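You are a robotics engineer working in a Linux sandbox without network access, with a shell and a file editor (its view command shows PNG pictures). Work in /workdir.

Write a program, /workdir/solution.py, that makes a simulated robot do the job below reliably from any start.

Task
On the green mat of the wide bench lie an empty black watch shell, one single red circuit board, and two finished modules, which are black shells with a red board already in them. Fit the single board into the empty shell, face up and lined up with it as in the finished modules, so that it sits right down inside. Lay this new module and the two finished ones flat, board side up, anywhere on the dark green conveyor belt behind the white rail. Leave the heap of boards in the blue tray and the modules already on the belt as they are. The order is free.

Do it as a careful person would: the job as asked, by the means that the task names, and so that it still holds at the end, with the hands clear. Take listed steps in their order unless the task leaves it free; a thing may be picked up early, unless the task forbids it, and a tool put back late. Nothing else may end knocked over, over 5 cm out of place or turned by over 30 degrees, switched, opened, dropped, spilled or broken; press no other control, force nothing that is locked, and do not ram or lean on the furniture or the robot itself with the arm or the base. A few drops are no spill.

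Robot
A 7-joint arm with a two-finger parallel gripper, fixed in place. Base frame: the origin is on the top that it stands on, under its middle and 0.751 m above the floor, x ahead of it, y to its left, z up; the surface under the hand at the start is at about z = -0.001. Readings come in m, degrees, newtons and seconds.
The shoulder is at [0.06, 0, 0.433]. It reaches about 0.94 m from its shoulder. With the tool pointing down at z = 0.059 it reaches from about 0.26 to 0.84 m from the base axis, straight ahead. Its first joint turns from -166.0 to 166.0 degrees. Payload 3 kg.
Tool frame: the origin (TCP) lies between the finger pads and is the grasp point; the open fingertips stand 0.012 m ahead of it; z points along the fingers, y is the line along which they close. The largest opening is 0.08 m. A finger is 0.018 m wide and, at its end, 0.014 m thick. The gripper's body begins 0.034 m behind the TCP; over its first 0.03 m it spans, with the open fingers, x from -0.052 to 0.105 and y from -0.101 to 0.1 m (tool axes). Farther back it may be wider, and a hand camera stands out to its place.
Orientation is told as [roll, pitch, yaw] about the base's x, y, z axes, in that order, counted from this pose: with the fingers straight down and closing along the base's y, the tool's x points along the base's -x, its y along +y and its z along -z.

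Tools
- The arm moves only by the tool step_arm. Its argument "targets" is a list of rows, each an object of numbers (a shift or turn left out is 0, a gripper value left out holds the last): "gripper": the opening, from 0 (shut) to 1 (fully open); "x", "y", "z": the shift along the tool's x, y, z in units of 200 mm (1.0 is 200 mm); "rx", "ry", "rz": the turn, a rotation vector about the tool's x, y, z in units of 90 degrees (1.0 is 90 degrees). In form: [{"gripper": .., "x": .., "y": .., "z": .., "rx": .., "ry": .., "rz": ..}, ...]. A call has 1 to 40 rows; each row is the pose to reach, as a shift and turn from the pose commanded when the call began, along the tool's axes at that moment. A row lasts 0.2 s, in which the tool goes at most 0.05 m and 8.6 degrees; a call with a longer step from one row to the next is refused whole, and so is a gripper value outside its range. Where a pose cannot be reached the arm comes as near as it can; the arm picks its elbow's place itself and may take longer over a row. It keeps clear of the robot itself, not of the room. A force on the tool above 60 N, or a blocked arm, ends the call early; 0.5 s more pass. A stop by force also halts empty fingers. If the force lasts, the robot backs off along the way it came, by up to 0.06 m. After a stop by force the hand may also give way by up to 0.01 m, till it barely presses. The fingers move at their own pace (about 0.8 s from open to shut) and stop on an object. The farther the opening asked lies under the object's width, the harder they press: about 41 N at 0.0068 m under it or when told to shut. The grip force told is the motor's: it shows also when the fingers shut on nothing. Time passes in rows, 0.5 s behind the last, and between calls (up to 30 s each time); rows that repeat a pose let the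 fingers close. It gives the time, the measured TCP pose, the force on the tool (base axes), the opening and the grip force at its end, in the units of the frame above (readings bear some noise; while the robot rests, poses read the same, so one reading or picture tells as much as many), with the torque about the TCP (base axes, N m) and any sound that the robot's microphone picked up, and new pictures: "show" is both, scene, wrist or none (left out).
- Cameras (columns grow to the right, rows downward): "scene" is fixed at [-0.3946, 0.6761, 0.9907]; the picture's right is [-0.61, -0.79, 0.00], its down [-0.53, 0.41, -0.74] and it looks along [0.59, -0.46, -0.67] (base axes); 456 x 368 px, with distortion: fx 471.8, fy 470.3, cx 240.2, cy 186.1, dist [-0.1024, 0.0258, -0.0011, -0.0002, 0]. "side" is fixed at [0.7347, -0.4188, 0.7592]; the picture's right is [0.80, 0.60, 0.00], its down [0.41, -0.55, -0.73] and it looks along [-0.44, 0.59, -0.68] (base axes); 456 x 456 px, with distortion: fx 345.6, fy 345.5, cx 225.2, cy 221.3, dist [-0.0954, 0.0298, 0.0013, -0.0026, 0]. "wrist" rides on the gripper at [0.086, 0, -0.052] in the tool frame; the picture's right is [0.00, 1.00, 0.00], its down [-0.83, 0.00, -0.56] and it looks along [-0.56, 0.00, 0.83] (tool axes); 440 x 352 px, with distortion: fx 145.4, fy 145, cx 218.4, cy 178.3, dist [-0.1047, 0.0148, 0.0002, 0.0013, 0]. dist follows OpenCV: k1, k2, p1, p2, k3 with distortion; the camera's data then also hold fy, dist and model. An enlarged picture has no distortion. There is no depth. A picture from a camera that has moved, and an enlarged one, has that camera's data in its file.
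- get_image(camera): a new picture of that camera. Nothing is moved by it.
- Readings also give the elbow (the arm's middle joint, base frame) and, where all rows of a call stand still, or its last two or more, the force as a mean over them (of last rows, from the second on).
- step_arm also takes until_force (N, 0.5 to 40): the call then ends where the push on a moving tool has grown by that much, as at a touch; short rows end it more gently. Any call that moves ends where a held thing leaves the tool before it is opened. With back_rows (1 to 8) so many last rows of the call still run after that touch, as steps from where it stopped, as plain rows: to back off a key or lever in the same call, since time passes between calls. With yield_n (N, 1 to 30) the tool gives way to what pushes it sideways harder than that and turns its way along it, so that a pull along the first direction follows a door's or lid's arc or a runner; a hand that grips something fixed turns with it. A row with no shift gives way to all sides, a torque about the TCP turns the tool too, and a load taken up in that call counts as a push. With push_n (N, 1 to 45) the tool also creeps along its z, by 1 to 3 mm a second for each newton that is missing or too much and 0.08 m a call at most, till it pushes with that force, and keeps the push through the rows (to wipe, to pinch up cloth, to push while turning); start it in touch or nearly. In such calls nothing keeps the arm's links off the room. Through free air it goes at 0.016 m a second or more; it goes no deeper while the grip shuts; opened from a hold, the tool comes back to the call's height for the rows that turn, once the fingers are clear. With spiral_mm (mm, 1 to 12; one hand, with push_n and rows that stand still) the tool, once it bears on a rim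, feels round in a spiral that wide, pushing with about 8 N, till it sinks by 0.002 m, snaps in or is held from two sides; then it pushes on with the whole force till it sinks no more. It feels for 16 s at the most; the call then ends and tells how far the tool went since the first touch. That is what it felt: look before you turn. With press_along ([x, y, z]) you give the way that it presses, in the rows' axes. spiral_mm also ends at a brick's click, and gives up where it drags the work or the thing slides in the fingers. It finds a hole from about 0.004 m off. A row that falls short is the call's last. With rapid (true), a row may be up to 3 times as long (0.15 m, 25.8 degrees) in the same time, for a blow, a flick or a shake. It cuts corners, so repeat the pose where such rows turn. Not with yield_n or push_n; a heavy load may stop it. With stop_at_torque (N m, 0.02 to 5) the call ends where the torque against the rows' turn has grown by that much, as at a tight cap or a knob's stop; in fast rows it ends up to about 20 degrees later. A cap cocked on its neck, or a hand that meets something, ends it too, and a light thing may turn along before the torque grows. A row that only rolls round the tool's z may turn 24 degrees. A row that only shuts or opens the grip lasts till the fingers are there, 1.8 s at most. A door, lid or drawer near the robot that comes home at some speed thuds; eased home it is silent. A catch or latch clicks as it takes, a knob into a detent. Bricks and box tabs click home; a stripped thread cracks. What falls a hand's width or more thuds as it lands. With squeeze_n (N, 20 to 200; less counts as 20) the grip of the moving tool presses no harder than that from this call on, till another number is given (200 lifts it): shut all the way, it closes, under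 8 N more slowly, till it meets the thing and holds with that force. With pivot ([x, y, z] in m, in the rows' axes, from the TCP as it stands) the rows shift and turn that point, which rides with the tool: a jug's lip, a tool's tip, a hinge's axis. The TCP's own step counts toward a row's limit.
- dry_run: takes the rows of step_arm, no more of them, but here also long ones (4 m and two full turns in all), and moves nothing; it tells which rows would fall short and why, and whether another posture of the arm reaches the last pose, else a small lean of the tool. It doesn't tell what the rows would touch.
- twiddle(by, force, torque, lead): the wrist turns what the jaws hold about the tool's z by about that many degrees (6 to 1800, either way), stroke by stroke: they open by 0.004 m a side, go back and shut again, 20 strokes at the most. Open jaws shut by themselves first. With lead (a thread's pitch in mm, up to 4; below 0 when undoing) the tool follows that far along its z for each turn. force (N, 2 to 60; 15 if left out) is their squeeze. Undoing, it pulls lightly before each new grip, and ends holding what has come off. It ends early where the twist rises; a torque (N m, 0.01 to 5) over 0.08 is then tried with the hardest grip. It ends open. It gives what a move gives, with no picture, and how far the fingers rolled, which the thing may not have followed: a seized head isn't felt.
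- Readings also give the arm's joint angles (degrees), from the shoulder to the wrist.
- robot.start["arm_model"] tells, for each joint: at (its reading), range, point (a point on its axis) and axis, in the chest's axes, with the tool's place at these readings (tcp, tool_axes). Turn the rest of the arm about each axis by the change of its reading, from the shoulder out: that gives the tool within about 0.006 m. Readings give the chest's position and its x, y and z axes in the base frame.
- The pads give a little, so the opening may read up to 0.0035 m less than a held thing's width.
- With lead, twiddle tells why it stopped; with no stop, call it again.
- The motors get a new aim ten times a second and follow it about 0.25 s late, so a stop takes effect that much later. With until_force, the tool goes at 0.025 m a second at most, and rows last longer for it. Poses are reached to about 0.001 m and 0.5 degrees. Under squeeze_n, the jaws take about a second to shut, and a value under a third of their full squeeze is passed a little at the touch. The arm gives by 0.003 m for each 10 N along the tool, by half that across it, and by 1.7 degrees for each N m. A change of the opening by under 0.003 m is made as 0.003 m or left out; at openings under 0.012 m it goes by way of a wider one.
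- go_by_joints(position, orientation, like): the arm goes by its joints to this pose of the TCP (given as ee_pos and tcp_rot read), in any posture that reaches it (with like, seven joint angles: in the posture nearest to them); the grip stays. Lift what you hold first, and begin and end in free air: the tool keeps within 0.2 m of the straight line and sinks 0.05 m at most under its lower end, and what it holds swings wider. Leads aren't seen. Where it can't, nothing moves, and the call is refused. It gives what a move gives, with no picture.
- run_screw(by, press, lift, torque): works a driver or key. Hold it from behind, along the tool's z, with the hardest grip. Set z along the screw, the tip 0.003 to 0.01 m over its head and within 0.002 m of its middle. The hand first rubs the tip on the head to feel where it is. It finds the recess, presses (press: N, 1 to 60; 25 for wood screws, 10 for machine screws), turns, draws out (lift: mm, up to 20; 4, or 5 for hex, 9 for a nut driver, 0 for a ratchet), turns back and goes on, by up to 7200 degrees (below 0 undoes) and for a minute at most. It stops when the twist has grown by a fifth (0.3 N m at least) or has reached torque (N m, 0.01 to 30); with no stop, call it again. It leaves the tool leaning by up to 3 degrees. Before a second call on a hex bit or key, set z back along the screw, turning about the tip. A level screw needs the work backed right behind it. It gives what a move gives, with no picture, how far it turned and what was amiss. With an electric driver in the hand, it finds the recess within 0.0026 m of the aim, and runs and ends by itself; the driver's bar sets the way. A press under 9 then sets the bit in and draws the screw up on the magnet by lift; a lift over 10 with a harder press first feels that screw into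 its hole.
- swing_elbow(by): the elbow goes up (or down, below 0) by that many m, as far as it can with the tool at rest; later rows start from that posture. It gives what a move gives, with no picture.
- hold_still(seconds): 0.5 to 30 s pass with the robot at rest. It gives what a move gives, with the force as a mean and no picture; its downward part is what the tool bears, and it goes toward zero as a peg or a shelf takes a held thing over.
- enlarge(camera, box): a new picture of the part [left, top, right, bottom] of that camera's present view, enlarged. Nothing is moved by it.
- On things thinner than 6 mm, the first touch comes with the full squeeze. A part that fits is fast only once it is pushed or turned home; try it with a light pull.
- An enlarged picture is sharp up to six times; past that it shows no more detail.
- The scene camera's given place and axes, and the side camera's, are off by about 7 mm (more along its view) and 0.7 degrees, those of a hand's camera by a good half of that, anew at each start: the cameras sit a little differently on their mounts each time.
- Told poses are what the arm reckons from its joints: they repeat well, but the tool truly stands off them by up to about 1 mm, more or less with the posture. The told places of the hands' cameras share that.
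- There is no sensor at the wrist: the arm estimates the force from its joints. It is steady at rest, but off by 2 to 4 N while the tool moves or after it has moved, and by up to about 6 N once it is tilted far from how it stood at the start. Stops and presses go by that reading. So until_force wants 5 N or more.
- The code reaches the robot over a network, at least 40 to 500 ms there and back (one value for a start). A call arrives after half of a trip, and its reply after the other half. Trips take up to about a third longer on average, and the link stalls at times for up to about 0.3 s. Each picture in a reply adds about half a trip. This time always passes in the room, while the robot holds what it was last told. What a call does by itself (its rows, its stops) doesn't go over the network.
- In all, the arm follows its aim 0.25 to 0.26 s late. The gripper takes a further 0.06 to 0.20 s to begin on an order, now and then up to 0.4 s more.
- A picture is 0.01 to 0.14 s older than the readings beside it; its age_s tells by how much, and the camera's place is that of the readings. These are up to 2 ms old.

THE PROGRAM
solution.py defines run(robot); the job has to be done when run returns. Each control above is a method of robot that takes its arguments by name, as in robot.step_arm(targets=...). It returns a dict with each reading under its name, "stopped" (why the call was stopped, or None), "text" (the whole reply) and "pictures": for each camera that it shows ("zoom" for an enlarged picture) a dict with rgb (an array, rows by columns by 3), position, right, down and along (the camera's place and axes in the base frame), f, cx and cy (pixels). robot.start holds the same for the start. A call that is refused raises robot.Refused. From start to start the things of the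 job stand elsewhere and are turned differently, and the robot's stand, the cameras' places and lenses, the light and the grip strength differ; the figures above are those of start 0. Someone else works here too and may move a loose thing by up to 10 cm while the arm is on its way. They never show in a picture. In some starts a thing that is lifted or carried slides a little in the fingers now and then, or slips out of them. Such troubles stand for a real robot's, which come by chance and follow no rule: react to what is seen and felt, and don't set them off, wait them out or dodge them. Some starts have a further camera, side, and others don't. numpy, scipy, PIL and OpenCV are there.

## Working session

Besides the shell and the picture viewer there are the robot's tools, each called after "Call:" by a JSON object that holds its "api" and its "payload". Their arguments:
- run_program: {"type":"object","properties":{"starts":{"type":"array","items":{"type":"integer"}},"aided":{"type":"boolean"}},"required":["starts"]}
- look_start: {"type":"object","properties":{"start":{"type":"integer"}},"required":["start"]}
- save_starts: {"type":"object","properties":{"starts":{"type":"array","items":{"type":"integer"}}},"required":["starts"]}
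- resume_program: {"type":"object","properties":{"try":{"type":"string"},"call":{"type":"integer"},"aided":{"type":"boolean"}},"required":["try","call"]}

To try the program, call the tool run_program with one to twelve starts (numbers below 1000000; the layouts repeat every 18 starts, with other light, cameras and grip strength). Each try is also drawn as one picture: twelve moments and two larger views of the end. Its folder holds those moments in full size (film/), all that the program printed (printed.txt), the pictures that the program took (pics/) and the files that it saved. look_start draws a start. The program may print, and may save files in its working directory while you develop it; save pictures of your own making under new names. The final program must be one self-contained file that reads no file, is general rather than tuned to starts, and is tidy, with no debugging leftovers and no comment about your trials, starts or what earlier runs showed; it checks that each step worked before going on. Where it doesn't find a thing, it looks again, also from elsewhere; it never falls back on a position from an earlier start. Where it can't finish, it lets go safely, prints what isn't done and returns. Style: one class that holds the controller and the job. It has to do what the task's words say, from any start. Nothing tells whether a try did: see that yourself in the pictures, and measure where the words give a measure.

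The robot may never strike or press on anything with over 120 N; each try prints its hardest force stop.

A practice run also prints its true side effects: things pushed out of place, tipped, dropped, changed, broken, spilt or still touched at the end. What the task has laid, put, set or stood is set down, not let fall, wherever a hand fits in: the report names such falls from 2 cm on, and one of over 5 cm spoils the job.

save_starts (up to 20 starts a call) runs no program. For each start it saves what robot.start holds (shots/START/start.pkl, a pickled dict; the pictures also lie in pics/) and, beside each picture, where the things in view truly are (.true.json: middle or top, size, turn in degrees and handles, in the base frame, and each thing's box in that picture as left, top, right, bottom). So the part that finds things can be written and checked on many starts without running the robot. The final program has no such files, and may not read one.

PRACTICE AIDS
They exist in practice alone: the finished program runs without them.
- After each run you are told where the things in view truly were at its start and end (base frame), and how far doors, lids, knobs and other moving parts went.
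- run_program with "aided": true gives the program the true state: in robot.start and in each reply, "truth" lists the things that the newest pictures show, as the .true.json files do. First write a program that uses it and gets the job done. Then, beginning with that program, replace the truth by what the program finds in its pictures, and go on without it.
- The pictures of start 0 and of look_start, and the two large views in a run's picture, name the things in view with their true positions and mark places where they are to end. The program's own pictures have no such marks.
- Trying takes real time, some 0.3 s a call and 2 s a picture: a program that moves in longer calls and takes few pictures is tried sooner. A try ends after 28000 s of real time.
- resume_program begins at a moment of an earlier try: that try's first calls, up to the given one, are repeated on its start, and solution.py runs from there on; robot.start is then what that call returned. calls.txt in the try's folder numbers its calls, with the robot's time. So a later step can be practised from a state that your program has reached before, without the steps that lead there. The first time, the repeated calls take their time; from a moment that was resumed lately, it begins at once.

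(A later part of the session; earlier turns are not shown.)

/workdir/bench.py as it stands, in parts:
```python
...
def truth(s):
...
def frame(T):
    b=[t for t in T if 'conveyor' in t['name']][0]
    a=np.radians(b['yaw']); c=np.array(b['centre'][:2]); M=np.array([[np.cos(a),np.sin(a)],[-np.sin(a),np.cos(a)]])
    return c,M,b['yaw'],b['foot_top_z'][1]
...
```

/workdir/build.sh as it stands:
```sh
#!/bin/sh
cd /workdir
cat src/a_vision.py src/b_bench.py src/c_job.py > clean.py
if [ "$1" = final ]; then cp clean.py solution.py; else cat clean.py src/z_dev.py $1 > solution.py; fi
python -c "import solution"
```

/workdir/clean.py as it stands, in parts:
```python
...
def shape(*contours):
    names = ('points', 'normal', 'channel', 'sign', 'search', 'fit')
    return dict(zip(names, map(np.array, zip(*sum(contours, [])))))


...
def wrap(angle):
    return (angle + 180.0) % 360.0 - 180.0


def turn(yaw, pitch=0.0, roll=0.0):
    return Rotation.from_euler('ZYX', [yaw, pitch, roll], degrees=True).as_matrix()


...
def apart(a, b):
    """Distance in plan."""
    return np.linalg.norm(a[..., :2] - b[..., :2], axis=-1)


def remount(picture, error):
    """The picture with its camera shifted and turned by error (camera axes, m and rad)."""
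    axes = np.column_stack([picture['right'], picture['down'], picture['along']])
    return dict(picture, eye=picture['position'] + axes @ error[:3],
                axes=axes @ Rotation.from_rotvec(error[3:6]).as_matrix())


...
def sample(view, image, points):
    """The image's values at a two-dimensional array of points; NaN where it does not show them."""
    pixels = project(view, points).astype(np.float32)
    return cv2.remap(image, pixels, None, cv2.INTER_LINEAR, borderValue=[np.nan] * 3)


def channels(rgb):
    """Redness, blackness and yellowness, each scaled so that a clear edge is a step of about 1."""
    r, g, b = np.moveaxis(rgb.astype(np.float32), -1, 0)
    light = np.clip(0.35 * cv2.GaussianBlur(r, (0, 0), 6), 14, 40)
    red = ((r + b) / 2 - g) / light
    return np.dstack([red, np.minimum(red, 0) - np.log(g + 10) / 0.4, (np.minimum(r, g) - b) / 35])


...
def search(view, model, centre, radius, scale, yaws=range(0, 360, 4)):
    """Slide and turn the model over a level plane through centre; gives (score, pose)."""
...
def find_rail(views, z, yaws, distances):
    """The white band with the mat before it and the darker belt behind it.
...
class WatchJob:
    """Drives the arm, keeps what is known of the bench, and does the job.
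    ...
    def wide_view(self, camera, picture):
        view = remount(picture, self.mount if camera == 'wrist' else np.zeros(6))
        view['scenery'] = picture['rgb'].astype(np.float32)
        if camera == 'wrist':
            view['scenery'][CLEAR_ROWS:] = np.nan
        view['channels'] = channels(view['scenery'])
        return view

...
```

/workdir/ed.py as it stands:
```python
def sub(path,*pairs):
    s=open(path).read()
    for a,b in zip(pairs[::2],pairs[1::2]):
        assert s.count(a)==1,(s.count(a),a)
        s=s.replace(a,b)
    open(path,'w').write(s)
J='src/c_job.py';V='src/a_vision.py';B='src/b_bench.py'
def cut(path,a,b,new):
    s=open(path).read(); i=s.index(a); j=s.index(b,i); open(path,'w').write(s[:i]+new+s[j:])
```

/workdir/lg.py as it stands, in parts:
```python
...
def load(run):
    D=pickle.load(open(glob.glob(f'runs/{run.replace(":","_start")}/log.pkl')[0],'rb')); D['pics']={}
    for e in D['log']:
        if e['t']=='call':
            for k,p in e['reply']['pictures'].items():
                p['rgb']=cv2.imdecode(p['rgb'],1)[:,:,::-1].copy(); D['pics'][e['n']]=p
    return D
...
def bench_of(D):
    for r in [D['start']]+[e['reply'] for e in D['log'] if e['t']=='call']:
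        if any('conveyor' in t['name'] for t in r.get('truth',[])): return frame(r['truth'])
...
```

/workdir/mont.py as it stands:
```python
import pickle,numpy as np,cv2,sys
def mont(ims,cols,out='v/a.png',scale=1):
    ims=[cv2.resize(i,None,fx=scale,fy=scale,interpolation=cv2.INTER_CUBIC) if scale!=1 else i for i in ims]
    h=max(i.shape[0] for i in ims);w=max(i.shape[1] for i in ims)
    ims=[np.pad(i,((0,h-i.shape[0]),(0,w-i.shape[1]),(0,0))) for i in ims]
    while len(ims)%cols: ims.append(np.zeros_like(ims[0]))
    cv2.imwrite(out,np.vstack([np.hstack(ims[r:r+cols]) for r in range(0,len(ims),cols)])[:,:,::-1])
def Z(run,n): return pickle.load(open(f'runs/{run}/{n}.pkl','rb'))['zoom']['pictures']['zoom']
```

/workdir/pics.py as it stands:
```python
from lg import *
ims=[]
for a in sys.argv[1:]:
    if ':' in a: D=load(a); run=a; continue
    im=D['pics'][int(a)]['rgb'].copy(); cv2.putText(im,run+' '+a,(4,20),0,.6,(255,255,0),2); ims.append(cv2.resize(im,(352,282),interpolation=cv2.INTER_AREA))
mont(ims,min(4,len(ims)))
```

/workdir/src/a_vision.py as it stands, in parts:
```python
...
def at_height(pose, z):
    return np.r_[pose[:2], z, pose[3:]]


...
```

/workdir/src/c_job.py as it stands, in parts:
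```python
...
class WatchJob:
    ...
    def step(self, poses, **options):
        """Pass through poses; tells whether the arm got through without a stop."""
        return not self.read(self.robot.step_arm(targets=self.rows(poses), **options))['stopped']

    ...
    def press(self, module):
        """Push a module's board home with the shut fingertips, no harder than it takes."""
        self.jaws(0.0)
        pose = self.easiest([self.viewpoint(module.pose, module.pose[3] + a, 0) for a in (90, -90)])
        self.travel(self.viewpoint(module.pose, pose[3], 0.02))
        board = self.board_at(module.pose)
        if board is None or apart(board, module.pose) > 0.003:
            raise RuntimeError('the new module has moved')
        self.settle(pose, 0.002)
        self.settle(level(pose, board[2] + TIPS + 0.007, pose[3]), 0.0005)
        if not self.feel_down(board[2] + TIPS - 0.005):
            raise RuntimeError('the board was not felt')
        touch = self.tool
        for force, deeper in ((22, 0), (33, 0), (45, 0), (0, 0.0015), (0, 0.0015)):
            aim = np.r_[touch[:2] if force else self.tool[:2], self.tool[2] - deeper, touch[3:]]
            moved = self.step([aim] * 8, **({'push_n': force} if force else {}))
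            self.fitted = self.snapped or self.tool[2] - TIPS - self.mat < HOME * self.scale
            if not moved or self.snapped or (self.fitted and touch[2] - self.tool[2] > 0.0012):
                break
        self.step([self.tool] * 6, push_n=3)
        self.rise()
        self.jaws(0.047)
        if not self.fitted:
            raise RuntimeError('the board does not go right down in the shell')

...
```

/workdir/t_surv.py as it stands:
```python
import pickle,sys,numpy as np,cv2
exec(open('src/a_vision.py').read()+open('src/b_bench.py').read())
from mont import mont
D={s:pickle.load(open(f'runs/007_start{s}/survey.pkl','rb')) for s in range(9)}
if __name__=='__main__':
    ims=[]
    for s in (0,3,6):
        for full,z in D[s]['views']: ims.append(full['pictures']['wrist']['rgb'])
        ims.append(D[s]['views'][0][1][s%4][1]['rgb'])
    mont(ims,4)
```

```bash
cd /workdir && python lg.py 016:26 0 50 search,identify,survey x | cut -c1-170 | head -50; python tr.py 016:11; python lg.py 016:11 0 200 | grep -B2 -A3 "push_n': 45" | cut -c1-200
```

```text
   5 search #5,EMPTY_SHELL,[304 -36 9],0.03,1 -> 0.612,[303.0 -34.0 9.0|328.0 0.0 0.0] 
   5 search #5,BOARD,[304 -36 3],0.03,1 -> 0.635,[303.0 -34.0 3.0|324.0 0.0 0.0] 
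   5 search #5,SHELL,[303 -34 7],0.003,1,324 -> 0.816,[303.0 -35.0 7.4|324.0 0.0 0.0] 
   5 identify #5,[304 -36 0],0.03 -> module [303.0 -34.0 3.0|324.0 0.0 0.0] 
   6 search #6,EMPTY_SHELL,[320 248 9],0.03,1 -> 0.466,[322.0 246.0 9.0|304.0 0.0 0.0] 
   6 search #6,BOARD,[320 248 3],0.03,1 -> 0.544,[322.0 246.0 3.0|300.0 0.0 0.0] 
   6 search #6,SHELL,[322 246 7],0.003,1,300 -> 0.736,[323.0 245.0 7.4|300.0 0.0 0.0] 
   6 identify #6,[320 248 0],0.03 -> module [322.0 246.0 3.0|300.0 0.0 0.0] 
   7 search #7,EMPTY_SHELL,[440 148 9],0.03,1 -> 0.32,[444.0 150.0 9.0|44.0 0.0 0.0] 
   7 search #7,BOARD,[440 148 3],0.03,1 -> 0.724,[436.0 149.0 3.0|316.0 0.0 0.0] 
   7 search #7,SHELL,[436 149 7],0.003,1,316 -> 0.33,[439.0 150.0 7.4|316.0 0.0 0.0] 
   7 identify #7,[440 148 0],0.03 -> board [436.0 149.0 3.0|316.0 0.0 0.0] 
   8 search #8,EMPTY_SHELL,[444 320 9],0.03,1 -> 0.871,[435.0 308.0 9.0|236.0 0.0 0.0] 
   8 search #8,BOARD,[444 320 3],0.03,1 -> 0.291,[439.0 315.0 3.0|328.0 0.0 0.0] 
   8 search #8,SHELL,[439 315 7],0.003,1,328 -> 0.295,[436.0 312.0 7.4|328.0 0.0 0.0] 
   8 identify #8,[444 320 0],0.03 -> board [439.0 315.0 3.0|328.0 0.0 0.0] 
   9 search #9,EMPTY_SHELL,[768 -340 9],0.03,1 -> 0.23,[746.0 -340.0 9.0|60.0 0.0 0.0] 
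   9 search #9,BOARD,[768 -340 3],0.03,1 -> 0.134,[781.0 -334.0 3.0|84.0 0.0 0.0] 
   9 identify #9,[768 -340 0],0.03 -> None 
   17 search #17,EMPTY_SHELL,[340 -52 9],0.03,1 -> 0.345,[315.0 -41.0 9.0|152.0 0.0 0.0] 
   17 search #17,BOARD,[340 -52 3],0.03,1 -> 0.213,[321.0 -45.0 3.0|156.0 0.0 0.0] 
   17 identify #17,[340 -52 0],0.03 -> None 
   18 search #18,EMPTY_SHELL,[516 496 9],0.03,1 -> 0.128,[518.0 507.0 9.0|132.0 0.0 0.0] 
   18 search #18,BOARD,[516 496 3],0.03,1 -> 0.0681,[512.0 507.0 3.0|308.0 0.0 0.0] 
   18 identify #18,[516 496 0],0.03 -> None 
   19 search #19,EMPTY_SHELL,[772 -336 9],0.03,1 -> 0.219,[746.0 -335.0 9.0|240.0 0.0 0.0] 
   19 search #19,BOARD,[772 -336 3],0.03,1 -> 0.143,[780.0 -330.0 3.0|180.0 0.0 0.0] 
   19 identify #19,[772 -336 0],0.03 -> None 
   22 search #22,EMPTY_SHELL,[772 -336 9],0.03,1 -> 0.23,[743.0 -342.0 9.0|60.0 0.0 0.0] 
   22 search #22,BOARD,[772 -336 3],0.03,1 -> 0.143,[779.0 -331.0 3.0|180.0 0.0 0.0] 
   22 identify #22,[772 -336 0],0.03 -> None 
   28 search #28,EMPTY_SHELL,[340 -52 9],0.03,1 -> 0.367,[310.0 -34.0 9.0|60.0 0.0 0.0] 
   28 search #28,BOARD,[340 -52 3],0.03,1 -> 0.227,[310.0 -33.0 3.0|300.0 0.0 0.0] 
   28 search #28,SHELL,[310 -33 7],0.003,1,300 -> 0.513,[307.0 -34.0 7.4|300.0 0.0 0.0] 
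   28 identify #28,[340 -52 0],0.03 -> board [310.0 -33.0 3.0|300.0 0.0 0.0] 
   31 search #31,EMPTY_SHELL,[272 -72 9],0.03,1 -> 0.258,[302.0 -42.0 9.0|344.0 0.0 0.0] 
   31 search #31,BOARD,[272 -72 3],0.03,1 -> 0.242,[302.0 -42.0 3.0|4.0 0.0 0.0] 
   31 search #31,SHELL,[302 -42 7],0.003,1,4 -> 0.472,[304.0 -39.0 7.4|4.0 0.0 0.0] 
   31 identify #31,[272 -72 0],0.03 -> board [302.0 -42.0 3.0|4.0 0.0 0.0] 
   32 search #32,EMPTY_SHELL,[336 -60 9],0.03,1 -> 0.579,[306.0 -38.0 9.0|328.0 0.0 0.0] 
   32 search #32,BOARD,[336 -60 3],0.03,1 -> 0.314,[306.0 -34.0 3.0|320.0 0.0 0.0] 
   32 search #32,SHELL,[306 -34 7],0.003,1,320 -> 0.828,[304.0 -37.0 7.4|320.0 0.0 0.0] 
   32 identify #32,[336 -60 0],0.03 -> module [306.0 -34.0 3.0|320.0 0.0 0.0] 
   33 search #33,EMPTY_SHELL,[768 -348 9],0.03,1 -> 0.224,[745.0 -350.0 9.0|244.0 0.0 0.0] 
   33 search #33,BOARD,[768 -348 3],0.03,1 -> 0.137,[741.0 -371.0 3.0|312.0 0.0 0.0] 
   33 identify #33,[768 -348 0],0.03 -> None 
   36 search #36,EMPTY_SHELL,[764 -340 9],0.03,1 -> 0.257,[777.0 -333.0 9.0|28.0 0.0 0.0] 
   36 search #36,BOARD,[764 -340 3],0.03,1 -> 0.139,[775.0 -310.0 3.0|284.0 0.0 0.0] 
   36 identify #36,[764 -340 0],0.03 -> None 
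   37 search #37,EMPTY_SHELL,[716 -320 9],0.03,1 -> 0.169,[746.0 -311.0 9.0|324.0 0.0 0.0] 
== 016:11
34 cal [1.0 -3.0 4.0|-0.0 -0.1 0.3] 0.999
85 complete/press 6 stopped in row 3: the force on the tool passed its
130 deliver/travel 13 stopped in row 13: the held thing left the tool; t
clear (0.028, 'press', 182)
82 t121 step complete/press {'push_n': 22} [743.0 14.8 15.3|4.6 -0.2 0.1] o0.0 F [-7  0 21] q357 [ 0  0 -3]   
83 t123 step complete/press {'push_n': 33} [744.0 14.9 15.1|4.6 -0.6 -0.1] o0.0 F [-7  0 33] q357 [ 0  0 -3]   
84 t125 step complete/press {'push_n': 45} [744.2 14.9 14.0|4.6 -0.5 -0.1] o0.0 F [-9  0 47] q357 [ 0  0 -3]   
85 t126 step complete/press {'push_n': 3} [743.7 14.7 14.4|4.6 -0.1 -0.1] o0.0 F [-2  0  1] q357 [ 0  0 -3]  stopped in row 3: the force on the tool passed its limit at 60 N (the readi 
86 t128 step press/rise  [742.8 15.4 33.8|4.6 -0.1 -0.1] o0.0 F [ 0  0 -1] q357 [ 0  0 -3]   
87 t129 step press/jaws  [742.9 15.3 33.7|4.6 -0.1 -0.1] o47.3 F [ 1  1 -1] q357 [ 0  0 -3]   
```

```bash
cd /workdir && sed -n 82,86p runs/016_start11/calls.txt | cut -c1-120; cat > solution.py <<'E'
def run(robot):
    def p(tag,r): print(tag,r['time'],r['ee_pos'],r['wrist_force'],r.get('mean force'),r['stopped'])
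    p('start',robot.start)
    p('hold',robot.hold_still(seconds=1))
    for k in range(5):
        p('up2',robot.step_arm(targets=[{'z':-0.005},{'z':-0.01}]))
E
python pics.py 016:26 7 8 28 31
```

```text
82 120.9 s step_arm
83 123.1 s step_arm
84 125.3 s step_arm
85 126.5 s step_arm
86 127.5 s step_arm
```

Call:
{"api": "resume_program", "payload": {"try": "016_start11", "call": 84}}

```text
start 11: the program ran to its end; ended at 132 s after 6 calls; force stops 0; side effects: far module/cap is still touched; picture: runs/017_start11/film.png
truly, at the start (base frame, m): wet-glued red circuit board middle [0.53, -0.055, 0.0], turned -131.0 degrees; work shell top [0.74, 0.014, -0.001], turned 95.0 degrees; black watch shell middle [0.74, 0.014, 0.0], turned 95.0 degrees; green conveyor belt middle [0.862, -0.264, -0.044], turned -131.0 degrees; wet-glued watch module middle [0.622, 0.085, 0.0], turned -145.0 degrees; cured watch module middle [0.334, 0.081, 0.0], turned -119.0 degrees; black hard case middle [0.547, -0.456, 0.402], turned -166.0 degrees; lid of the hard case middle [0.548, -0.456, 0.414], turned to -0.0 degrees (shut 0.0, open 150.0); black phone middle [0.631, -0.371, 0.402], turned 45.0 degrees; black door fob middle [0.545, -0.466, 0.42], turned -156.0 degrees; press lever middle [0.227, -0.139, 0.257], turned to -0.0 degrees (shut 0.0, open 88.0); black watch module middle [0.69, -0.304, 0.402], turned -53.0 degrees; fitted red circuit board middle [0.682, -0.233, 0.404], turned -144.0 degrees; fitted red circuit board middle [0.683, -0.286, 0.422], turned -113.0 degrees; black watch module middle [0.695, -0.325, 0.419], turned 49.0 degrees; black watch module middle [0.696, -0.276, 0.42], turned -113.0 degrees
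truly, at the end (base frame, m): wet-glued red circuit board middle [0.735, 0.027, 0.002], turned 95.0 degrees; work shell top [0.743, 0.014, -0.001], turned 95.0 degrees; black watch shell middle [0.743, 0.014, 0.0], turned 95.0 degrees; green conveyor belt middle [0.862, -0.264, -0.044], turned -131.0 degrees; wet-glued watch module middle [0.622, 0.085, 0.0], turned -145.0 degrees; cured watch module middle [0.334, 0.081, 0.0], turned -119.0 degrees; wet-glued red circuit board middle [0.616, 0.071, 0.002], turned -145.0 degrees; heaped red circuit board middle [0.872, 0.15, 0.064], turned -92.0 degrees; heaped red circuit board middle [0.867, 0.164, 0.048], turned -125.0 degrees; heaped red circuit board middle [0.869, 0.177, 0.067], turned 172.0 degrees; heaped red circuit board middle [0.812, 0.217, 0.066], turned 172.0 degrees; heaped red circuit board middle [0.813, 0.223, 0.049], turned 80.0 degrees; heaped red circuit board middle [0.877, 0.196, 0.059], turned 156.0 degrees; heaped red circuit board middle [0.909, 0.172, 0.07], turned 128.0 degrees; heaped red circuit board middle [0.864, 0.195, 0.076], turned -169.0 degrees; heaped red circuit board middle [0.849, 0.205, 0.071], turned -22.0 degrees
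truly, parts that move: lid of the hard case turns from 0 (shut) to 150 (open) degrees: -0 at the start, -0 to -0 on the way, -0 at the end; press lever turns from 0 (shut) to 88 (open) degrees: -0 at the start, -0 to -0 on the way, -0 at the end; ram of the press slides from 0 (shut) to 41 (open) mm: 0 at the start, 0 to 0 on the way, 0 at the end; slide table of the press slides from 0 (shut) to 75 (open) mm: 0 at the start, 0 to 0 on the way, 0 at the end; probe clamp of the tester turns from 0 (shut) to 105 (open) degrees: 95.1 at the start, 95.1 to 95.1 on the way, 95.1 at the end
start 125.3 [0.7442, 0.0151, 0.0139] [-9.2, 0.2, 46.6] [-8.25, 0.16, 44.27] None
hold 126.9 [0.7449, 0.0148, 0.0141] [-7.1, 0.1, 45.7] [-8.03, 0.16, 46.12] None
up2 127.9 [0.7452, 0.0148, 0.0142] [-3.8, 0.8, 41.1] None None
up2 129.0 [0.7453, 0.0148, 0.0142] [-1.4, 0.8, 36.8] None None
up2 130.0 [0.7452, 0.0148, 0.0142] [1.2, 0.9, 32.5] None None
up2 131.0 [0.745, 0.0148, 0.0142] [3.8, 1.0, 28.2] None None
up2 132.0 [0.7446, 0.0147, 0.0143] [6.3, 1.1, 23.9] None None
```

View /workdir/v/a.png

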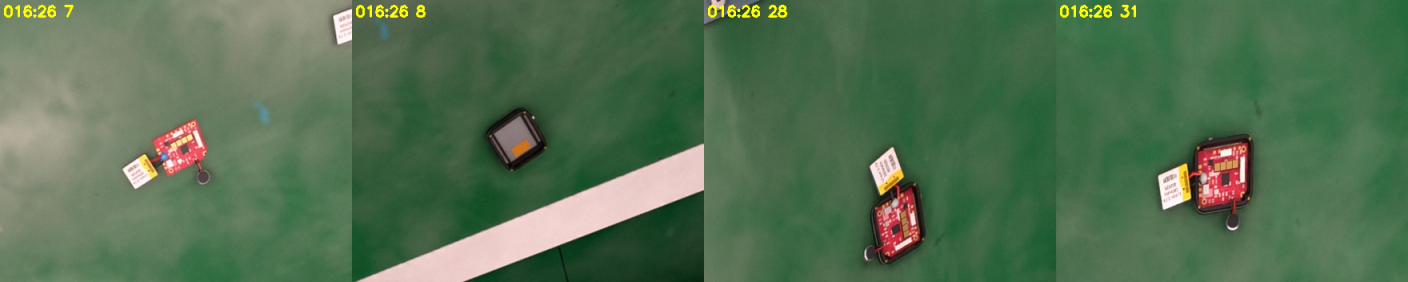

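```bash
cd /workdir && cat > solution.py <<'E'
def run(robot):
    def p(tag,r): print(tag,r['time'],r['ee_pos'],r['wrist_force'],r.get('mean force'),r['stopped'])
    p('deeper',robot.step_arm(targets=[{'z':0.005},{'z':0.01},{'z':0.01}]))
    p('up',robot.step_arm(targets=[{'z':-0.01*k} for k in range(1,16)]))
E
cat t_red.py; cat t_cons.py
```

```text
from t_surv import *
from bench import truth,frame
def red(view,pose):
    middle = np.stack(np.meshgrid(np.arange(-11, 12), np.arange(-9, 10), 0), -1)[:, :, 0] * MM
    r,g,b=sample(view, view['rgb'].astype(np.float32), pose[:3] + middle @ turn(pose[3]).T).T
    x=(r-g)/(r+10)*(b>.6*g)
    return np.nanpercentile(x,[50,70,80])
rows=[[],[],[],[]]
for s in range(9):
    c0,M,yaw,z=frame(truth(s))
    for full,zs in D[s]['views']:
        for c,p in zs:
            uv=M@(c[:2]-c0)
            kind=0 if np.hypot(*(uv-[.075,-.388]))<.03 else 1 if np.hypot(*(uv-[-.1,-.41]))<.03 else 2 if uv[1]<-.55 else 3
            v=remount(p,np.zeros(6)); v['channels']=channels(p['rgb']); c=np.r_[c[:2],0.0]
            sb,pb=search(v,BOARD,c,.028,1); ss,ps=search(v,EMPTY_SHELL,c+[0,0,.004],.028,1)
            rows[kind].append(np.r_[red(v,pb),red(v,ps)])
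np.set_printoptions(precision=2,suppress=True)
for k in range(4): print(k,np.min(rows[k],0),np.max(rows[k],0))
# replays calibration and measurements with a given build; prints consistency figures
from lg import *
import importlib
from types import SimpleNamespace as NS
from multiprocessing import Pool
C=importlib.import_module(sys.argv[1])
def one(run):
    cv2.setNumThreads(1)
    D=load(run); L=[e for e in D['log'] if e['t']=='fn']
    job=C.WatchJob(NS(start=D['start'])); M=[]; n=0
    for e in D['log']:
        n=e.get('n',n)
        if e['t']=='fn' and e['name']=='measure': M.append((n,e))
    def meas(n,e):
        def zoom(*a):
            v=C.remount(D['pics'][n],job.mount); v['channels']=C.channels(v['rgb']); return v
        job.zoom=zoom; job.mat=e['state']['mat']; job.rail=e['state']['rail']; return C.WatchJob.measure(job,e['args'][0])
    S=[meas(n,e) for n,e in M if 'calibrate' in e['ctx']]; S=[s for s in S if s][-4:]; it=iter(S[1:]+[None]*9)
    job.visit=lambda p:S[0]; job.travel=lambda p:0; job.leeway=lambda p:1; job.measure=lambda p:next(it)
    job.calibrate(S[0]); out=f'{run} cal {fm(np.r_[job.mount[:3],np.degrees(job.mount[3:])])} {job.scale:.3f}'; offs=[]; ks=''
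    for n,e in M:
        if 'calibrate' in e['ctx']: continue
        p=meas(n,e)
        if p is None: ks+=f' {n}:None'; continue
        belt=job.depth(p.pose)>0; z=(p.pose[2]-job.mat+.004*belt)*1e3
        ks+=f' {p.kind[0].upper() if belt else p.kind[0]}{z:.1f}'
        if p.kind=='module':
            try: o=C.relative(job.shell_under(p.view,p.pose,p.pose+[0,0,.004,0,0,0]),p.pose); offs.append(o[:3]*1e3); ks+='/%.1f'%(o[2]*1e3)
            except TypeError: ks+=f'/{n}:X'
    return out+' xy %s+-%s\n  '%(np.mean(offs,0)[:2].round(2),np.std(offs,0)[:2].round(2))+ks
with Pool(6) as p: print('\n'.join(p.map(one,sys.argv[2:])))
```

Call:
{"api": "resume_program", "payload": {"try": "016_start11", "call": 84}}

```text
start 11: the program ran to its end; ended at 130 s after 2 calls; force stops 0; side effects: none; picture: runs/018_start11/film.png
truly, at the start (base frame, m): wet-glued red circuit board middle [0.53, -0.055, 0.0], turned -131.0 degrees; work shell top [0.74, 0.014, -0.001], turned 95.0 degrees; black watch shell middle [0.74, 0.014, 0.0], turned 95.0 degrees; green conveyor belt middle [0.862, -0.264, -0.044], turned -131.0 degrees; wet-glued watch module middle [0.622, 0.085, 0.0], turned -145.0 degrees; cured watch module middle [0.334, 0.081, 0.0], turned -119.0 degrees; black hard case middle [0.547, -0.456, 0.402], turned -166.0 degrees; lid of the hard case middle [0.548, -0.456, 0.414], turned to -0.0 degrees (shut 0.0, open 150.0); black phone middle [0.631, -0.371, 0.402], turned 45.0 degrees; black door fob middle [0.545, -0.466, 0.42], turned -156.0 degrees; press lever middle [0.227, -0.139, 0.257], turned to -0.0 degrees (shut 0.0, open 88.0); black watch module middle [0.69, -0.304, 0.402], turned -53.0 degrees; fitted red circuit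 board middle [0.682, -0.233, 0.404], turned -144.0 degrees; fitted red circuit board middle [0.683, -0.286, 0.422], turned -113.0 degrees; black watch module middle [0.695, -0.325, 0.419], turned 49.0 degrees; black watch module middle [0.696, -0.276, 0.42], turned -113.0 degrees
truly, at the end (base frame, m): wet-glued red circuit board middle [0.727, 0.027, 0.002], turned 95.0 degrees; work shell top [0.735, 0.014, -0.001], turned 95.0 degrees; black watch shell middle [0.735, 0.014, 0.0], turned 95.0 degrees; green conveyor belt middle [0.862, -0.264, -0.044], turned -131.0 degrees; wet-glued watch module middle [0.622, 0.085, 0.0], turned -145.0 degrees; cured watch module middle [0.334, 0.081, 0.0], turned -119.0 degrees; wet-glued red circuit board middle [0.616, 0.071, 0.002], turned -145.0 degrees; heaped red circuit board middle [0.872, 0.15, 0.064], turned -92.0 degrees; heaped red circuit board middle [0.867, 0.164, 0.048], turned -125.0 degrees; heaped red circuit board middle [0.869, 0.177, 0.067], turned 172.0 degrees; heaped red circuit board middle [0.812, 0.217, 0.066], turned 172.0 degrees; heaped red circuit board middle [0.813, 0.223, 0.049], turned 80.0 degrees; heaped red circuit board middle [0.877, 0.196, 0.059], turned 156.0 degrees; heaped red circuit board middle [0.864, 0.195, 0.076], turned -169.0 degrees; heaped red circuit board middle [0.909, 0.172, 0.07], turned 128.0 degrees; heaped red circuit board middle [0.795, 0.244, 0.062], turned -33.0 degrees
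truly, parts that move: lid of the hard case turns from 0 (shut) to 150 (open) degrees: -0 at the start, -0 to -0 on the way, -0 at the end; press lever turns from 0 (shut) to 88 (open) degrees: -0 at the start, -0 to -0 on the way, -0 at the end
deeper 126.5 [0.7447, 0.0151, 0.0139] [-8.8, 0.6, 49.7] None None
up 130.1 [0.7358, 0.0144, 0.0166] [-0.1, 1.1, -0.6] None None
```

Call:
{"api": "save_starts", "payload": {"starts": [26,36,37,38,39,40,41,42,43,44,45,46,47,48,49,50,51,52,53,54]}}

```text
shots/26: start.pkl, pics/000_scene.true.json, pics/000_wrist.true.json, pics/000_side.true.json
shots/36: start.pkl, pics/000_scene.true.json, pics/000_wrist.true.json, pics/000_side.true.json
shots/37: start.pkl, pics/000_scene.true.json, pics/000_wrist.true.json, pics/000_side.true.json
shots/38: start.pkl, pics/000_scene.true.json, pics/000_wrist.true.json, pics/000_side.true.json
shots/39: start.pkl, pics/000_scene.true.json, pics/000_wrist.true.json, pics/000_side.true.json
shots/40: start.pkl, pics/000_scene.true.json, pics/000_wrist.true.json, pics/000_side.true.json
shots/41: start.pkl, pics/000_scene.true.json, pics/000_wrist.true.json, pics/000_side.true.json
shots/42: start.pkl, pics/000_scene.true.json, pics/000_wrist.true.json, pics/000_side.true.json
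shots/43: start.pkl, pics/000_scene.true.json, pics/000_wrist.true.json, pics/000_side.true.json
shots/44: start.pkl, pics/000_scene.true.json, pics/000_wrist.true.json, pics/000_side.true.json
shots/45: start.pkl, pics/000_scene.true.json, pics/000_wrist.true.json, pics/000_side.true.json
shots/46: start.pkl, pics/000_scene.true.json, pics/000_wrist.true.json, pics/000_side.true.json
shots/47: start.pkl, pics/000_scene.true.json, pics/000_wrist.true.json, pics/000_side.true.json
shots/48: start.pkl, pics/000_scene.true.json, pics/000_wrist.true.json, pics/000_side.true.json
shots/49: start.pkl, pics/000_scene.true.json, pics/000_wrist.true.json, pics/000_side.true.json
shots/50: start.pkl, pics/000_scene.true.json, pics/000_wrist.true.json, pics/000_side.true.json
shots/51: start.pkl, pics/000_scene.true.json, pics/000_wrist.true.json, pics/000_side.true.json
shots/52: start.pkl, pics/000_scene.true.json, pics/000_wrist.true.json, pics/000_side.true.json
shots/53: start.pkl, pics/000_scene.true.json, pics/000_wrist.true.json, pics/000_side.true.json
shots/54: start.pkl, pics/000_scene.true.json, pics/000_wrist.true.json, pics/000_side.true.json
```

Call:
{"api": "save_starts", "payload": {"starts": [55,56,57,58,59,60,61,62,63,64,65,66,67,68,69,70,71,72,73,74]}}

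```text
shots/55: start.pkl, pics/000_scene.true.json, pics/000_wrist.true.json, pics/000_side.true.json
shots/56: start.pkl, pics/000_scene.true.json, pics/000_wrist.true.json, pics/000_side.true.json
shots/57: start.pkl, pics/000_scene.true.json, pics/000_wrist.true.json, pics/000_side.true.json
shots/58: start.pkl, pics/000_scene.true.json, pics/000_wrist.true.json, pics/000_side.true.json
shots/59: start.pkl, pics/000_scene.true.json, pics/000_wrist.true.json, pics/000_side.true.json
shots/60: start.pkl, pics/000_scene.true.json, pics/000_wrist.true.json, pics/000_side.true.json
shots/61: start.pkl, pics/000_scene.true.json, pics/000_wrist.true.json, pics/000_side.true.json
shots/62: start.pkl, pics/000_scene.true.json, pics/000_wrist.true.json, pics/000_side.true.json
shots/63: start.pkl, pics/000_scene.true.json, pics/000_wrist.true.json, pics/000_side.true.json
shots/64: start.pkl, pics/000_scene.true.json, pics/000_wrist.true.json, pics/000_side.true.json
shots/65: start.pkl, pics/000_scene.true.json, pics/000_wrist.true.json, pics/000_side.true.json
shots/66: start.pkl, pics/000_scene.true.json, pics/000_wrist.true.json, pics/000_side.true.json
shots/67: start.pkl, pics/000_scene.true.json, pics/000_wrist.true.json, pics/000_side.true.json
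shots/68: start.pkl, pics/000_scene.true.json, pics/000_wrist.true.json, pics/000_side.true.json
shots/69: start.pkl, pics/000_scene.true.json, pics/000_wrist.true.json, pics/000_side.true.json
shots/70: start.pkl, pics/000_scene.true.json, pics/000_wrist.true.json, pics/000_side.true.json
shots/71: start.pkl, pics/000_scene.true.json, pics/000_wrist.true.json, pics/000_side.true.json
shots/72: start.pkl, pics/000_scene.true.json, pics/000_wrist.true.json, pics/000_side.true.json
shots/73: start.pkl, pics/000_scene.true.json, pics/000_wrist.true.json, pics/000_side.true.json
shots/74: start.pkl, pics/000_scene.true.json, pics/000_wrist.true.json, pics/000_side.true.json
```

```bash
cd /workdir && python - <<'E'
from ed import *
sub(J,"        self.step([self.tool] * 6, push_n=3)\n","        self.step([at_height(self.tool, self.tool[2] + 0.002 * k) for k in range(1, 12)])\n")
E
./build.sh; cat bench.py mont.py; ls shots | wc -l
```

```text
import pickle,json,sys,os,numpy as np
def truth(s):
    out=[];seen=set()
    for c in ['scene','wrist','side']:
        f=f'shots/{s}/pics/000_{c}.true.json'
        if not os.path.exists(f): continue
        for th in json.load(open(f))['things']:
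            p=th.get('centre',th.get('top')); k=(th['name'],tuple(p))
            if k not in seen: seen.add(k); out.append(th)
    return out
def frame(T):
    b=[t for t in T if 'conveyor' in t['name']][0]
    a=np.radians(b['yaw']); c=np.array(b['centre'][:2]); M=np.array([[np.cos(a),np.sin(a)],[-np.sin(a),np.cos(a)]])
    return c,M,b['yaw'],b['foot_top_z'][1]
if __name__=='__main__':
  for s in sorted(map(int,os.listdir('shots'))):
    d=pickle.load(open(f'shots/{s}/start.pkl','rb')); T=truth(s); c,M,yaw,z=frame(T)
    f=lambda p:np.round(M@(np.array(p[:2])-c),3)
    txt=f"{s:3d} z{z:.3f} yaw{yaw:5.0f} base{f([0,0])} tcp{f(d['ee_pos'])} {d['ee_pos'][2]:.2f} {len(d['pictures'])}"
    for nm in ['black watch shell','wet-glued watch module','cured watch module']:
        for t in T:
            if t['name']==nm: txt+=f" {nm[:3]}{f(t['centre'])}{(t['yaw']-yaw+180)%360-180:.0f} t{t['tilt']} {t['size'][0]}"
    w=d['pictures']['wrist']; txt+=f" f{w['f']} {w['rgb'].shape[:2]}"
    print(txt)
import pickle,numpy as np,cv2,sys
def mont(ims,cols,out='v/a.png',scale=1):
    ims=[cv2.resize(i,None,fx=scale,fy=scale,interpolation=cv2.INTER_CUBIC) if scale!=1 else i for i in ims]
    h=max(i.shape[0] for i in ims);w=max(i.shape[1] for i in ims)
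    ims=[np.pad(i,((0,h-i.shape[0]),(0,w-i.shape[1]),(0,0))) for i in ims]
    while len(ims)%cols: ims.append(np.zeros_like(ims[0]))
    cv2.imwrite(out,np.vstack([np.hstack(ims[r:r+cols]) for r in range(0,len(ims),cols)])[:,:,::-1])
def Z(run,n): return pickle.load(open(f'runs/{run}/{n}.pkl','rb'))['zoom']['pictures']['zoom']
75
```

```bash
cd /workdir && cat > t_rail.py <<'E'
import pickle,os,numpy as np,cv2
import clean as C
from bench import truth,frame
from types import SimpleNamespace as NS
from mont import mont
np.set_printoptions(precision=2,suppress=True,linewidth=200)
rows=[];ims={}
for s in sorted(map(int,os.listdir('shots'))):
    d=pickle.load(open(f'shots/{s}/start.pkl','rb')); c,M,yaw,z=frame(truth(s))
    job=C.WatchJob(NS(start=d))
    views=[job.wide_view(*i) for i in d['pictures'].items() if i[0]!='side']
    y,dist,l=C.find_rail(views,0,np.arange(-180,180,1.5),np.arange(.2,1.2,.006))
    true=(M@c)[1]-.2
    w=job.wide_view('wrist',d['pictures']['wrist'])
    def col(us,vs):
        uv=np.stack(np.meshgrid(us,vs),-1); P=np.dstack([uv@M+c,np.full(uv.shape[:2],z+.004)])
        x=C.sample(w,w['scenery'],P).reshape(-1,3); x=x[np.isfinite(x[:,0])]
        return np.median(x,0) if len(x)>5 else np.full(3,np.nan)
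    rail=col(np.linspace(-.25,.25,40),[-.203,-.2,-.197]); mat=col(np.linspace(-.2,.2,20),np.linspace(-.6,-.26,20)); belt=col(np.linspace(-.25,.15,20),np.linspace(-.15,-.05,5))
    body=np.median(d['pictures']['wrist']['rgb'][335:,150:290].reshape(-1,3),0)
    rows.append(np.r_[s,C.wrap(y-yaw),(dist-true)*1e3,l,rail[1],np.log(rail[[0,2]]/rail[1]),mat,belt,body[1],np.log(body[[0,2]]/body[1])]); ims[s]=d['pictures']['wrist']['rgb']
R=np.array(rows); print('s dyaw ddist len railG lr lb mat belt bodyG lr lb')
for f in (np.nanmin,np.nanmedian,np.nanmax): print(f(R,0))
print(R[R[:,0]==26]); print(R[np.argsort(R[:,3])[:3],:4])
ok=np.isfinite(R[:,5]); print(np.corrcoef(R[ok][:,[5,14]].T)[0,1],np.corrcoef(R[ok][:,[6,15]].T)[0,1])
pick=[int(R[f(R[:,k]),0]) for k in (4,5,6,8) for f in (np.nanargmin,np.nanargmax)]; print(pick)
mont([ims[s] for s in pick],4,scale=.75)
E
python t_rail.py
```

```text
s dyaw ddist len railG lr lb mat belt bodyG lr lb
[  0.    -2.   -27.39   0.27 115.41  -0.1   -0.09  22.19  51.89  46.84  11.88  36.95  22.21 136.    -0.14  -0.13]
[ 37.     0.     1.43   0.75 215.26   0.     0.02  67.2  106.81  96.44  21.09  61.03  40.51 199.     0.     0.01]
[ 74.     1.5   30.53   1.48 255.     0.21   0.1  111.   160.99 146.35 116.54 121.53 107.7  253.     0.21   0.13]
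[[ 26.    -0.5   -1.19   0.62 246.97   0.02  -0.02  81.84 124.66  96.22  24.59  58.2   41.44 190.     0.     0.02]]
[[ 43.     1.    21.18   0.27]
 [ 39.     0.5   -1.82   0.33]
 [ 10.    -2.   -23.21   0.33]]
0.8092586668247551 0.718485450846905
[32, 50, 5, 49, 9, 40, 32, 10]
```

View /workdir/v/a.png

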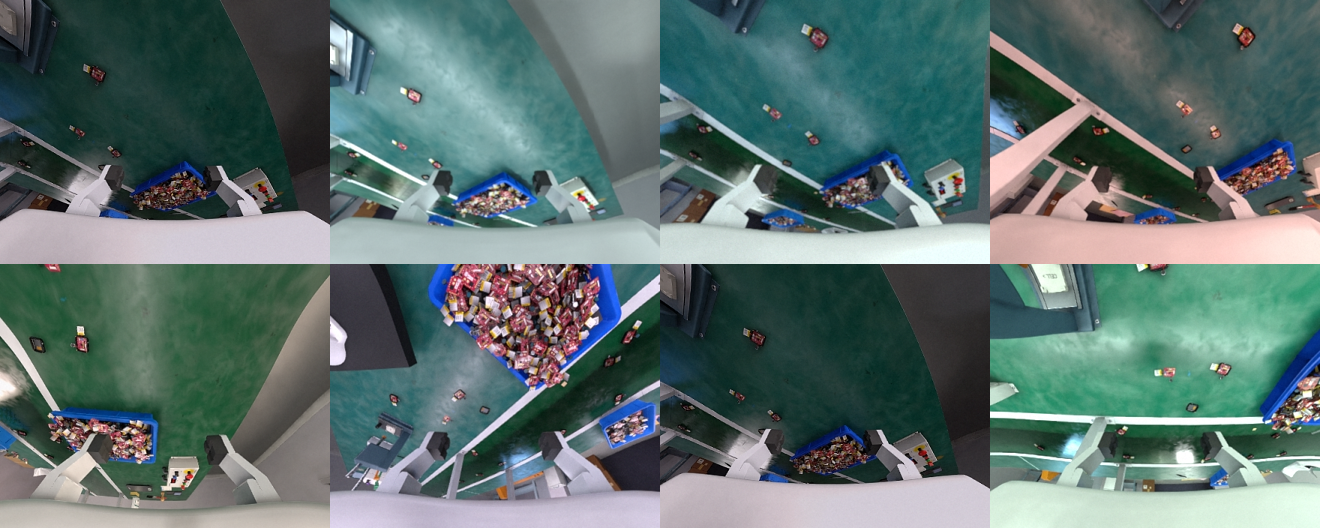

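```bash
cd /workdir && python - <<'E'
from lg import *
import clean as C
np.set_printoptions(precision=2,suppress=True,linewidth=200)
for run in ['016:26','016:25','014:24','014:23','014:4','009:5','010:10']:
    D=load(run); c,M,yaw,z=bench_of(D); out=[]
    for n,p in [(0,D['start']['pictures']['wrist'])]+list(D['pics'].items()):
        if n>130 or len(out)>13: break
        w=C.remount(p,np.zeros(6))
        if 'dist' in p and p['f']<170:
            b=np.median(p['rgb'][335:,150:290].reshape(-1,3),0); out.append('%dB%d:%+.0f%+.0f'%(n,b[1],*100*np.log(b[[0,2]]/b[1])))
        else:
            uv=np.stack(np.meshgrid(np.linspace(-.25,.25,200),[-.203,-.2,-.197]),-1); P=np.dstack([uv@M+c,np.full(uv.shape[:2],z+.004)])
            x=C.sample(w,p['rgb'].astype(np.float32),P).reshape(-1,3); x=x[np.isfinite(x[:,0])]
            if len(x)>20: b=np.median(x,0); out.append('%dr%d:%+.0f%+.0f'%(n,b[1],*100*np.log(b[[0,2]]/b[1])))
    print(run,*out)
E
```

```text
016:26 0B190:+0+2 4B208:+0+1 8r205:+14-1 11B177:+3+1 14B204:+2+0 16B181:-1+1 18r251:+1+1 21B173:+0+1 24B201:+3+0 27B209:+2+0 30B193:-1+3 35B187:+2+2 70B178:-1+1 73r194:+14-1
016:25 0B202:+5-6 4B183:+4-5 7r205:+3-2 11B216:+5-4 14B217:+2+0 16B231:+5-5 56B232:+5-5 60r218:+3-2 82r157:+4-3
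014:24 0B198:+2-3 4B209:+2-2 7r216:+2-3 11B238:+1-3 14B221:+1-2 16B236:+1-3 50r185:+1-3 110B214:+1-2 112r205:+2-2
014:23 0B159:+4+6 4B168:+6+5 16B178:+7+6 19B205:+6+7 21B189:+6+6 26r242:-5+1 59r162:-5+1 60r158:-5+1 63r136:-5+2 65r149:-5+2 67r137:-5+2 70r125:-6+2 75r156:-5+1 81r129:-4-0
014:4 0B191:-1-8 4B175:-2-13 6r211:-4-0 10B184:-3-6 13B200:-4-7 15B182:-2-14 49r133:-3-1 103r82:+2-10 114B191:-2-13 117r204:-4-1 126r122:-2-3 130r123:-1-5
009:5 0B235:-6-1 3B213:-6-1 8r202:-1+16 10B231:-6-1 13B195:-10+4 15B215:-6-0 45r145:+0+15 46r134:-0+15 47B112:-12+3 48r142:-1+16 51r158:-1+16 54r116:+0+15 56r116:-0+15 58r115:+0+15
010:10 0B233:-9-8 3B231:-10-6 5r225:-7-2 11B233:-9-7 14B255:-9-3 16B247:-10-5 50r250:-7-1 96r233:-8-4
```

```bash
cd /workdir && cat > t_kind.py <<'E'
from lg import *
import clean as C
from types import SimpleNamespace as NS
np.set_printoptions(precision=2,suppress=True,linewidth=200)
rows=[]
for d in sorted(glob.glob('runs/0[01]*/log.pkl')):
    run=d.split('/')[1].replace('_start',':')
    if run<'009' or run[:3] in('011','012','013','015'): continue
    D=load(run); S={}
    shells=[np.array(t['centre']) for t in D['start']['truth'] if t['name']=='black watch shell']; done=False; n=0
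    for e in D['log']:
        n=e.get('n',n)
        if e['t']!='fn': continue
        if e['name']=='insert' and e['out'] is None: done=True
        if e['name']=='search' and e['ctx'][-1]=='identify': S[e['args'][1]]=e['out']
        if e['name']=='identify':
            if e['out'] is not None and not ('calibrate' in e['ctx']):
                v=C.remount(D['pics'][e['args'][0]['pic']],e['state']['mount']); p=e['out']['pose']
                true='shell' if shells and not done and C.apart(shells[0],p)<.025 else 'red'
                if 'BOARD' not in S:
                    v['channels']=C.channels(v['rgb']); S['BOARD']=C.search(v,C.BOARD,p[:3]-[0,0,.006],.02,1)
                middle = np.stack(np.meshgrid(np.arange(-11, 12), np.arange(-9, 10), 0), -1)[:, :, 0] * C.MM
                r,g,b=C.sample(v, v['rgb'].astype(np.float32), p[:3] + middle @ C.turn(p[3]).T).T
                rows.append((run,n,true,e['out']['kind'],S['EMPTY_SHELL'][0],S['BOARD'][0],*[np.mean(r-g>t*(r+30)) for t in(.1,.15,.2)]))
            S={}
pickle.dump(rows,open('kind.pkl','wb'))
for k in('shell','red'):
    X=np.array([r[4:] for r in rows if r[2]==k]); X=np.c_[X,X[:,0]-X[:,1]]; print(k,len(X)); print(np.percentile(X,[0,2,10,50,90,98,100],axis=0))
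for r in rows:
    if r[2]=='red' and (r[7]<.36 or r[4]-r[5]>.27): print(r[:4],np.array(r[4:]))
E
python t_kind.py
```

```text
Traceback (most recent call last):
  File "/workdir/t_kind.py", line 18, in <module>
    v=C.remount(D['pics'][e['args'][0]['pic']],e['state']['mount']); p=e['out']['pose']
                          ~~~~~~~~~~~~^^^^^^^
IndexError: only integers, slices (`:`), ellipsis (`...`), numpy.newaxis (`None`) and integer or boolean arrays are valid indices
```

```bash
cd /workdir && sed -i "s/D\['pics'\]\[e\['args'\]\[0\]\['pic'\]\]/D['pics'][n]/" t_kind.py && python t_kind.py
```

```text
shell 105
[[0.54 0.11 0.08 0.07 0.   0.33]
 [0.56 0.13 0.08 0.08 0.   0.39]
 [0.66 0.15 0.11 0.1  0.04 0.49]
 [0.87 0.23 0.18 0.16 0.12 0.63]
 [0.93 0.29 0.65 0.32 0.26 0.7 ]
 [0.94 0.29 0.71 0.35 0.28 0.74]
 [0.95 0.31 0.72 0.35 0.29 0.77]]
red 577
[[ 0.22  0.22  0.58  0.55  0.42 -0.5 ]
 [ 0.26  0.26  0.74  0.62  0.55 -0.42]
 [ 0.3   0.35  0.8   0.69  0.6  -0.34]
 [ 0.51  0.46  0.88  0.8   0.69  0.05]
 [ 0.62  0.65  0.94  0.9   0.83  0.18]
 [ 0.65  0.72  0.99  0.95  0.9   0.25]
 [ 0.68  0.81  1.    0.97  0.94  0.3 ]]
('010:8', 125, 'red', 'module') [0.67 0.38 0.85 0.73 0.59]
('010:8', 148, 'red', 'module') [0.68 0.37 0.9  0.83 0.67]
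('014:9', 67, 'red', 'module') [0.63 0.33 0.88 0.73 0.66]
```

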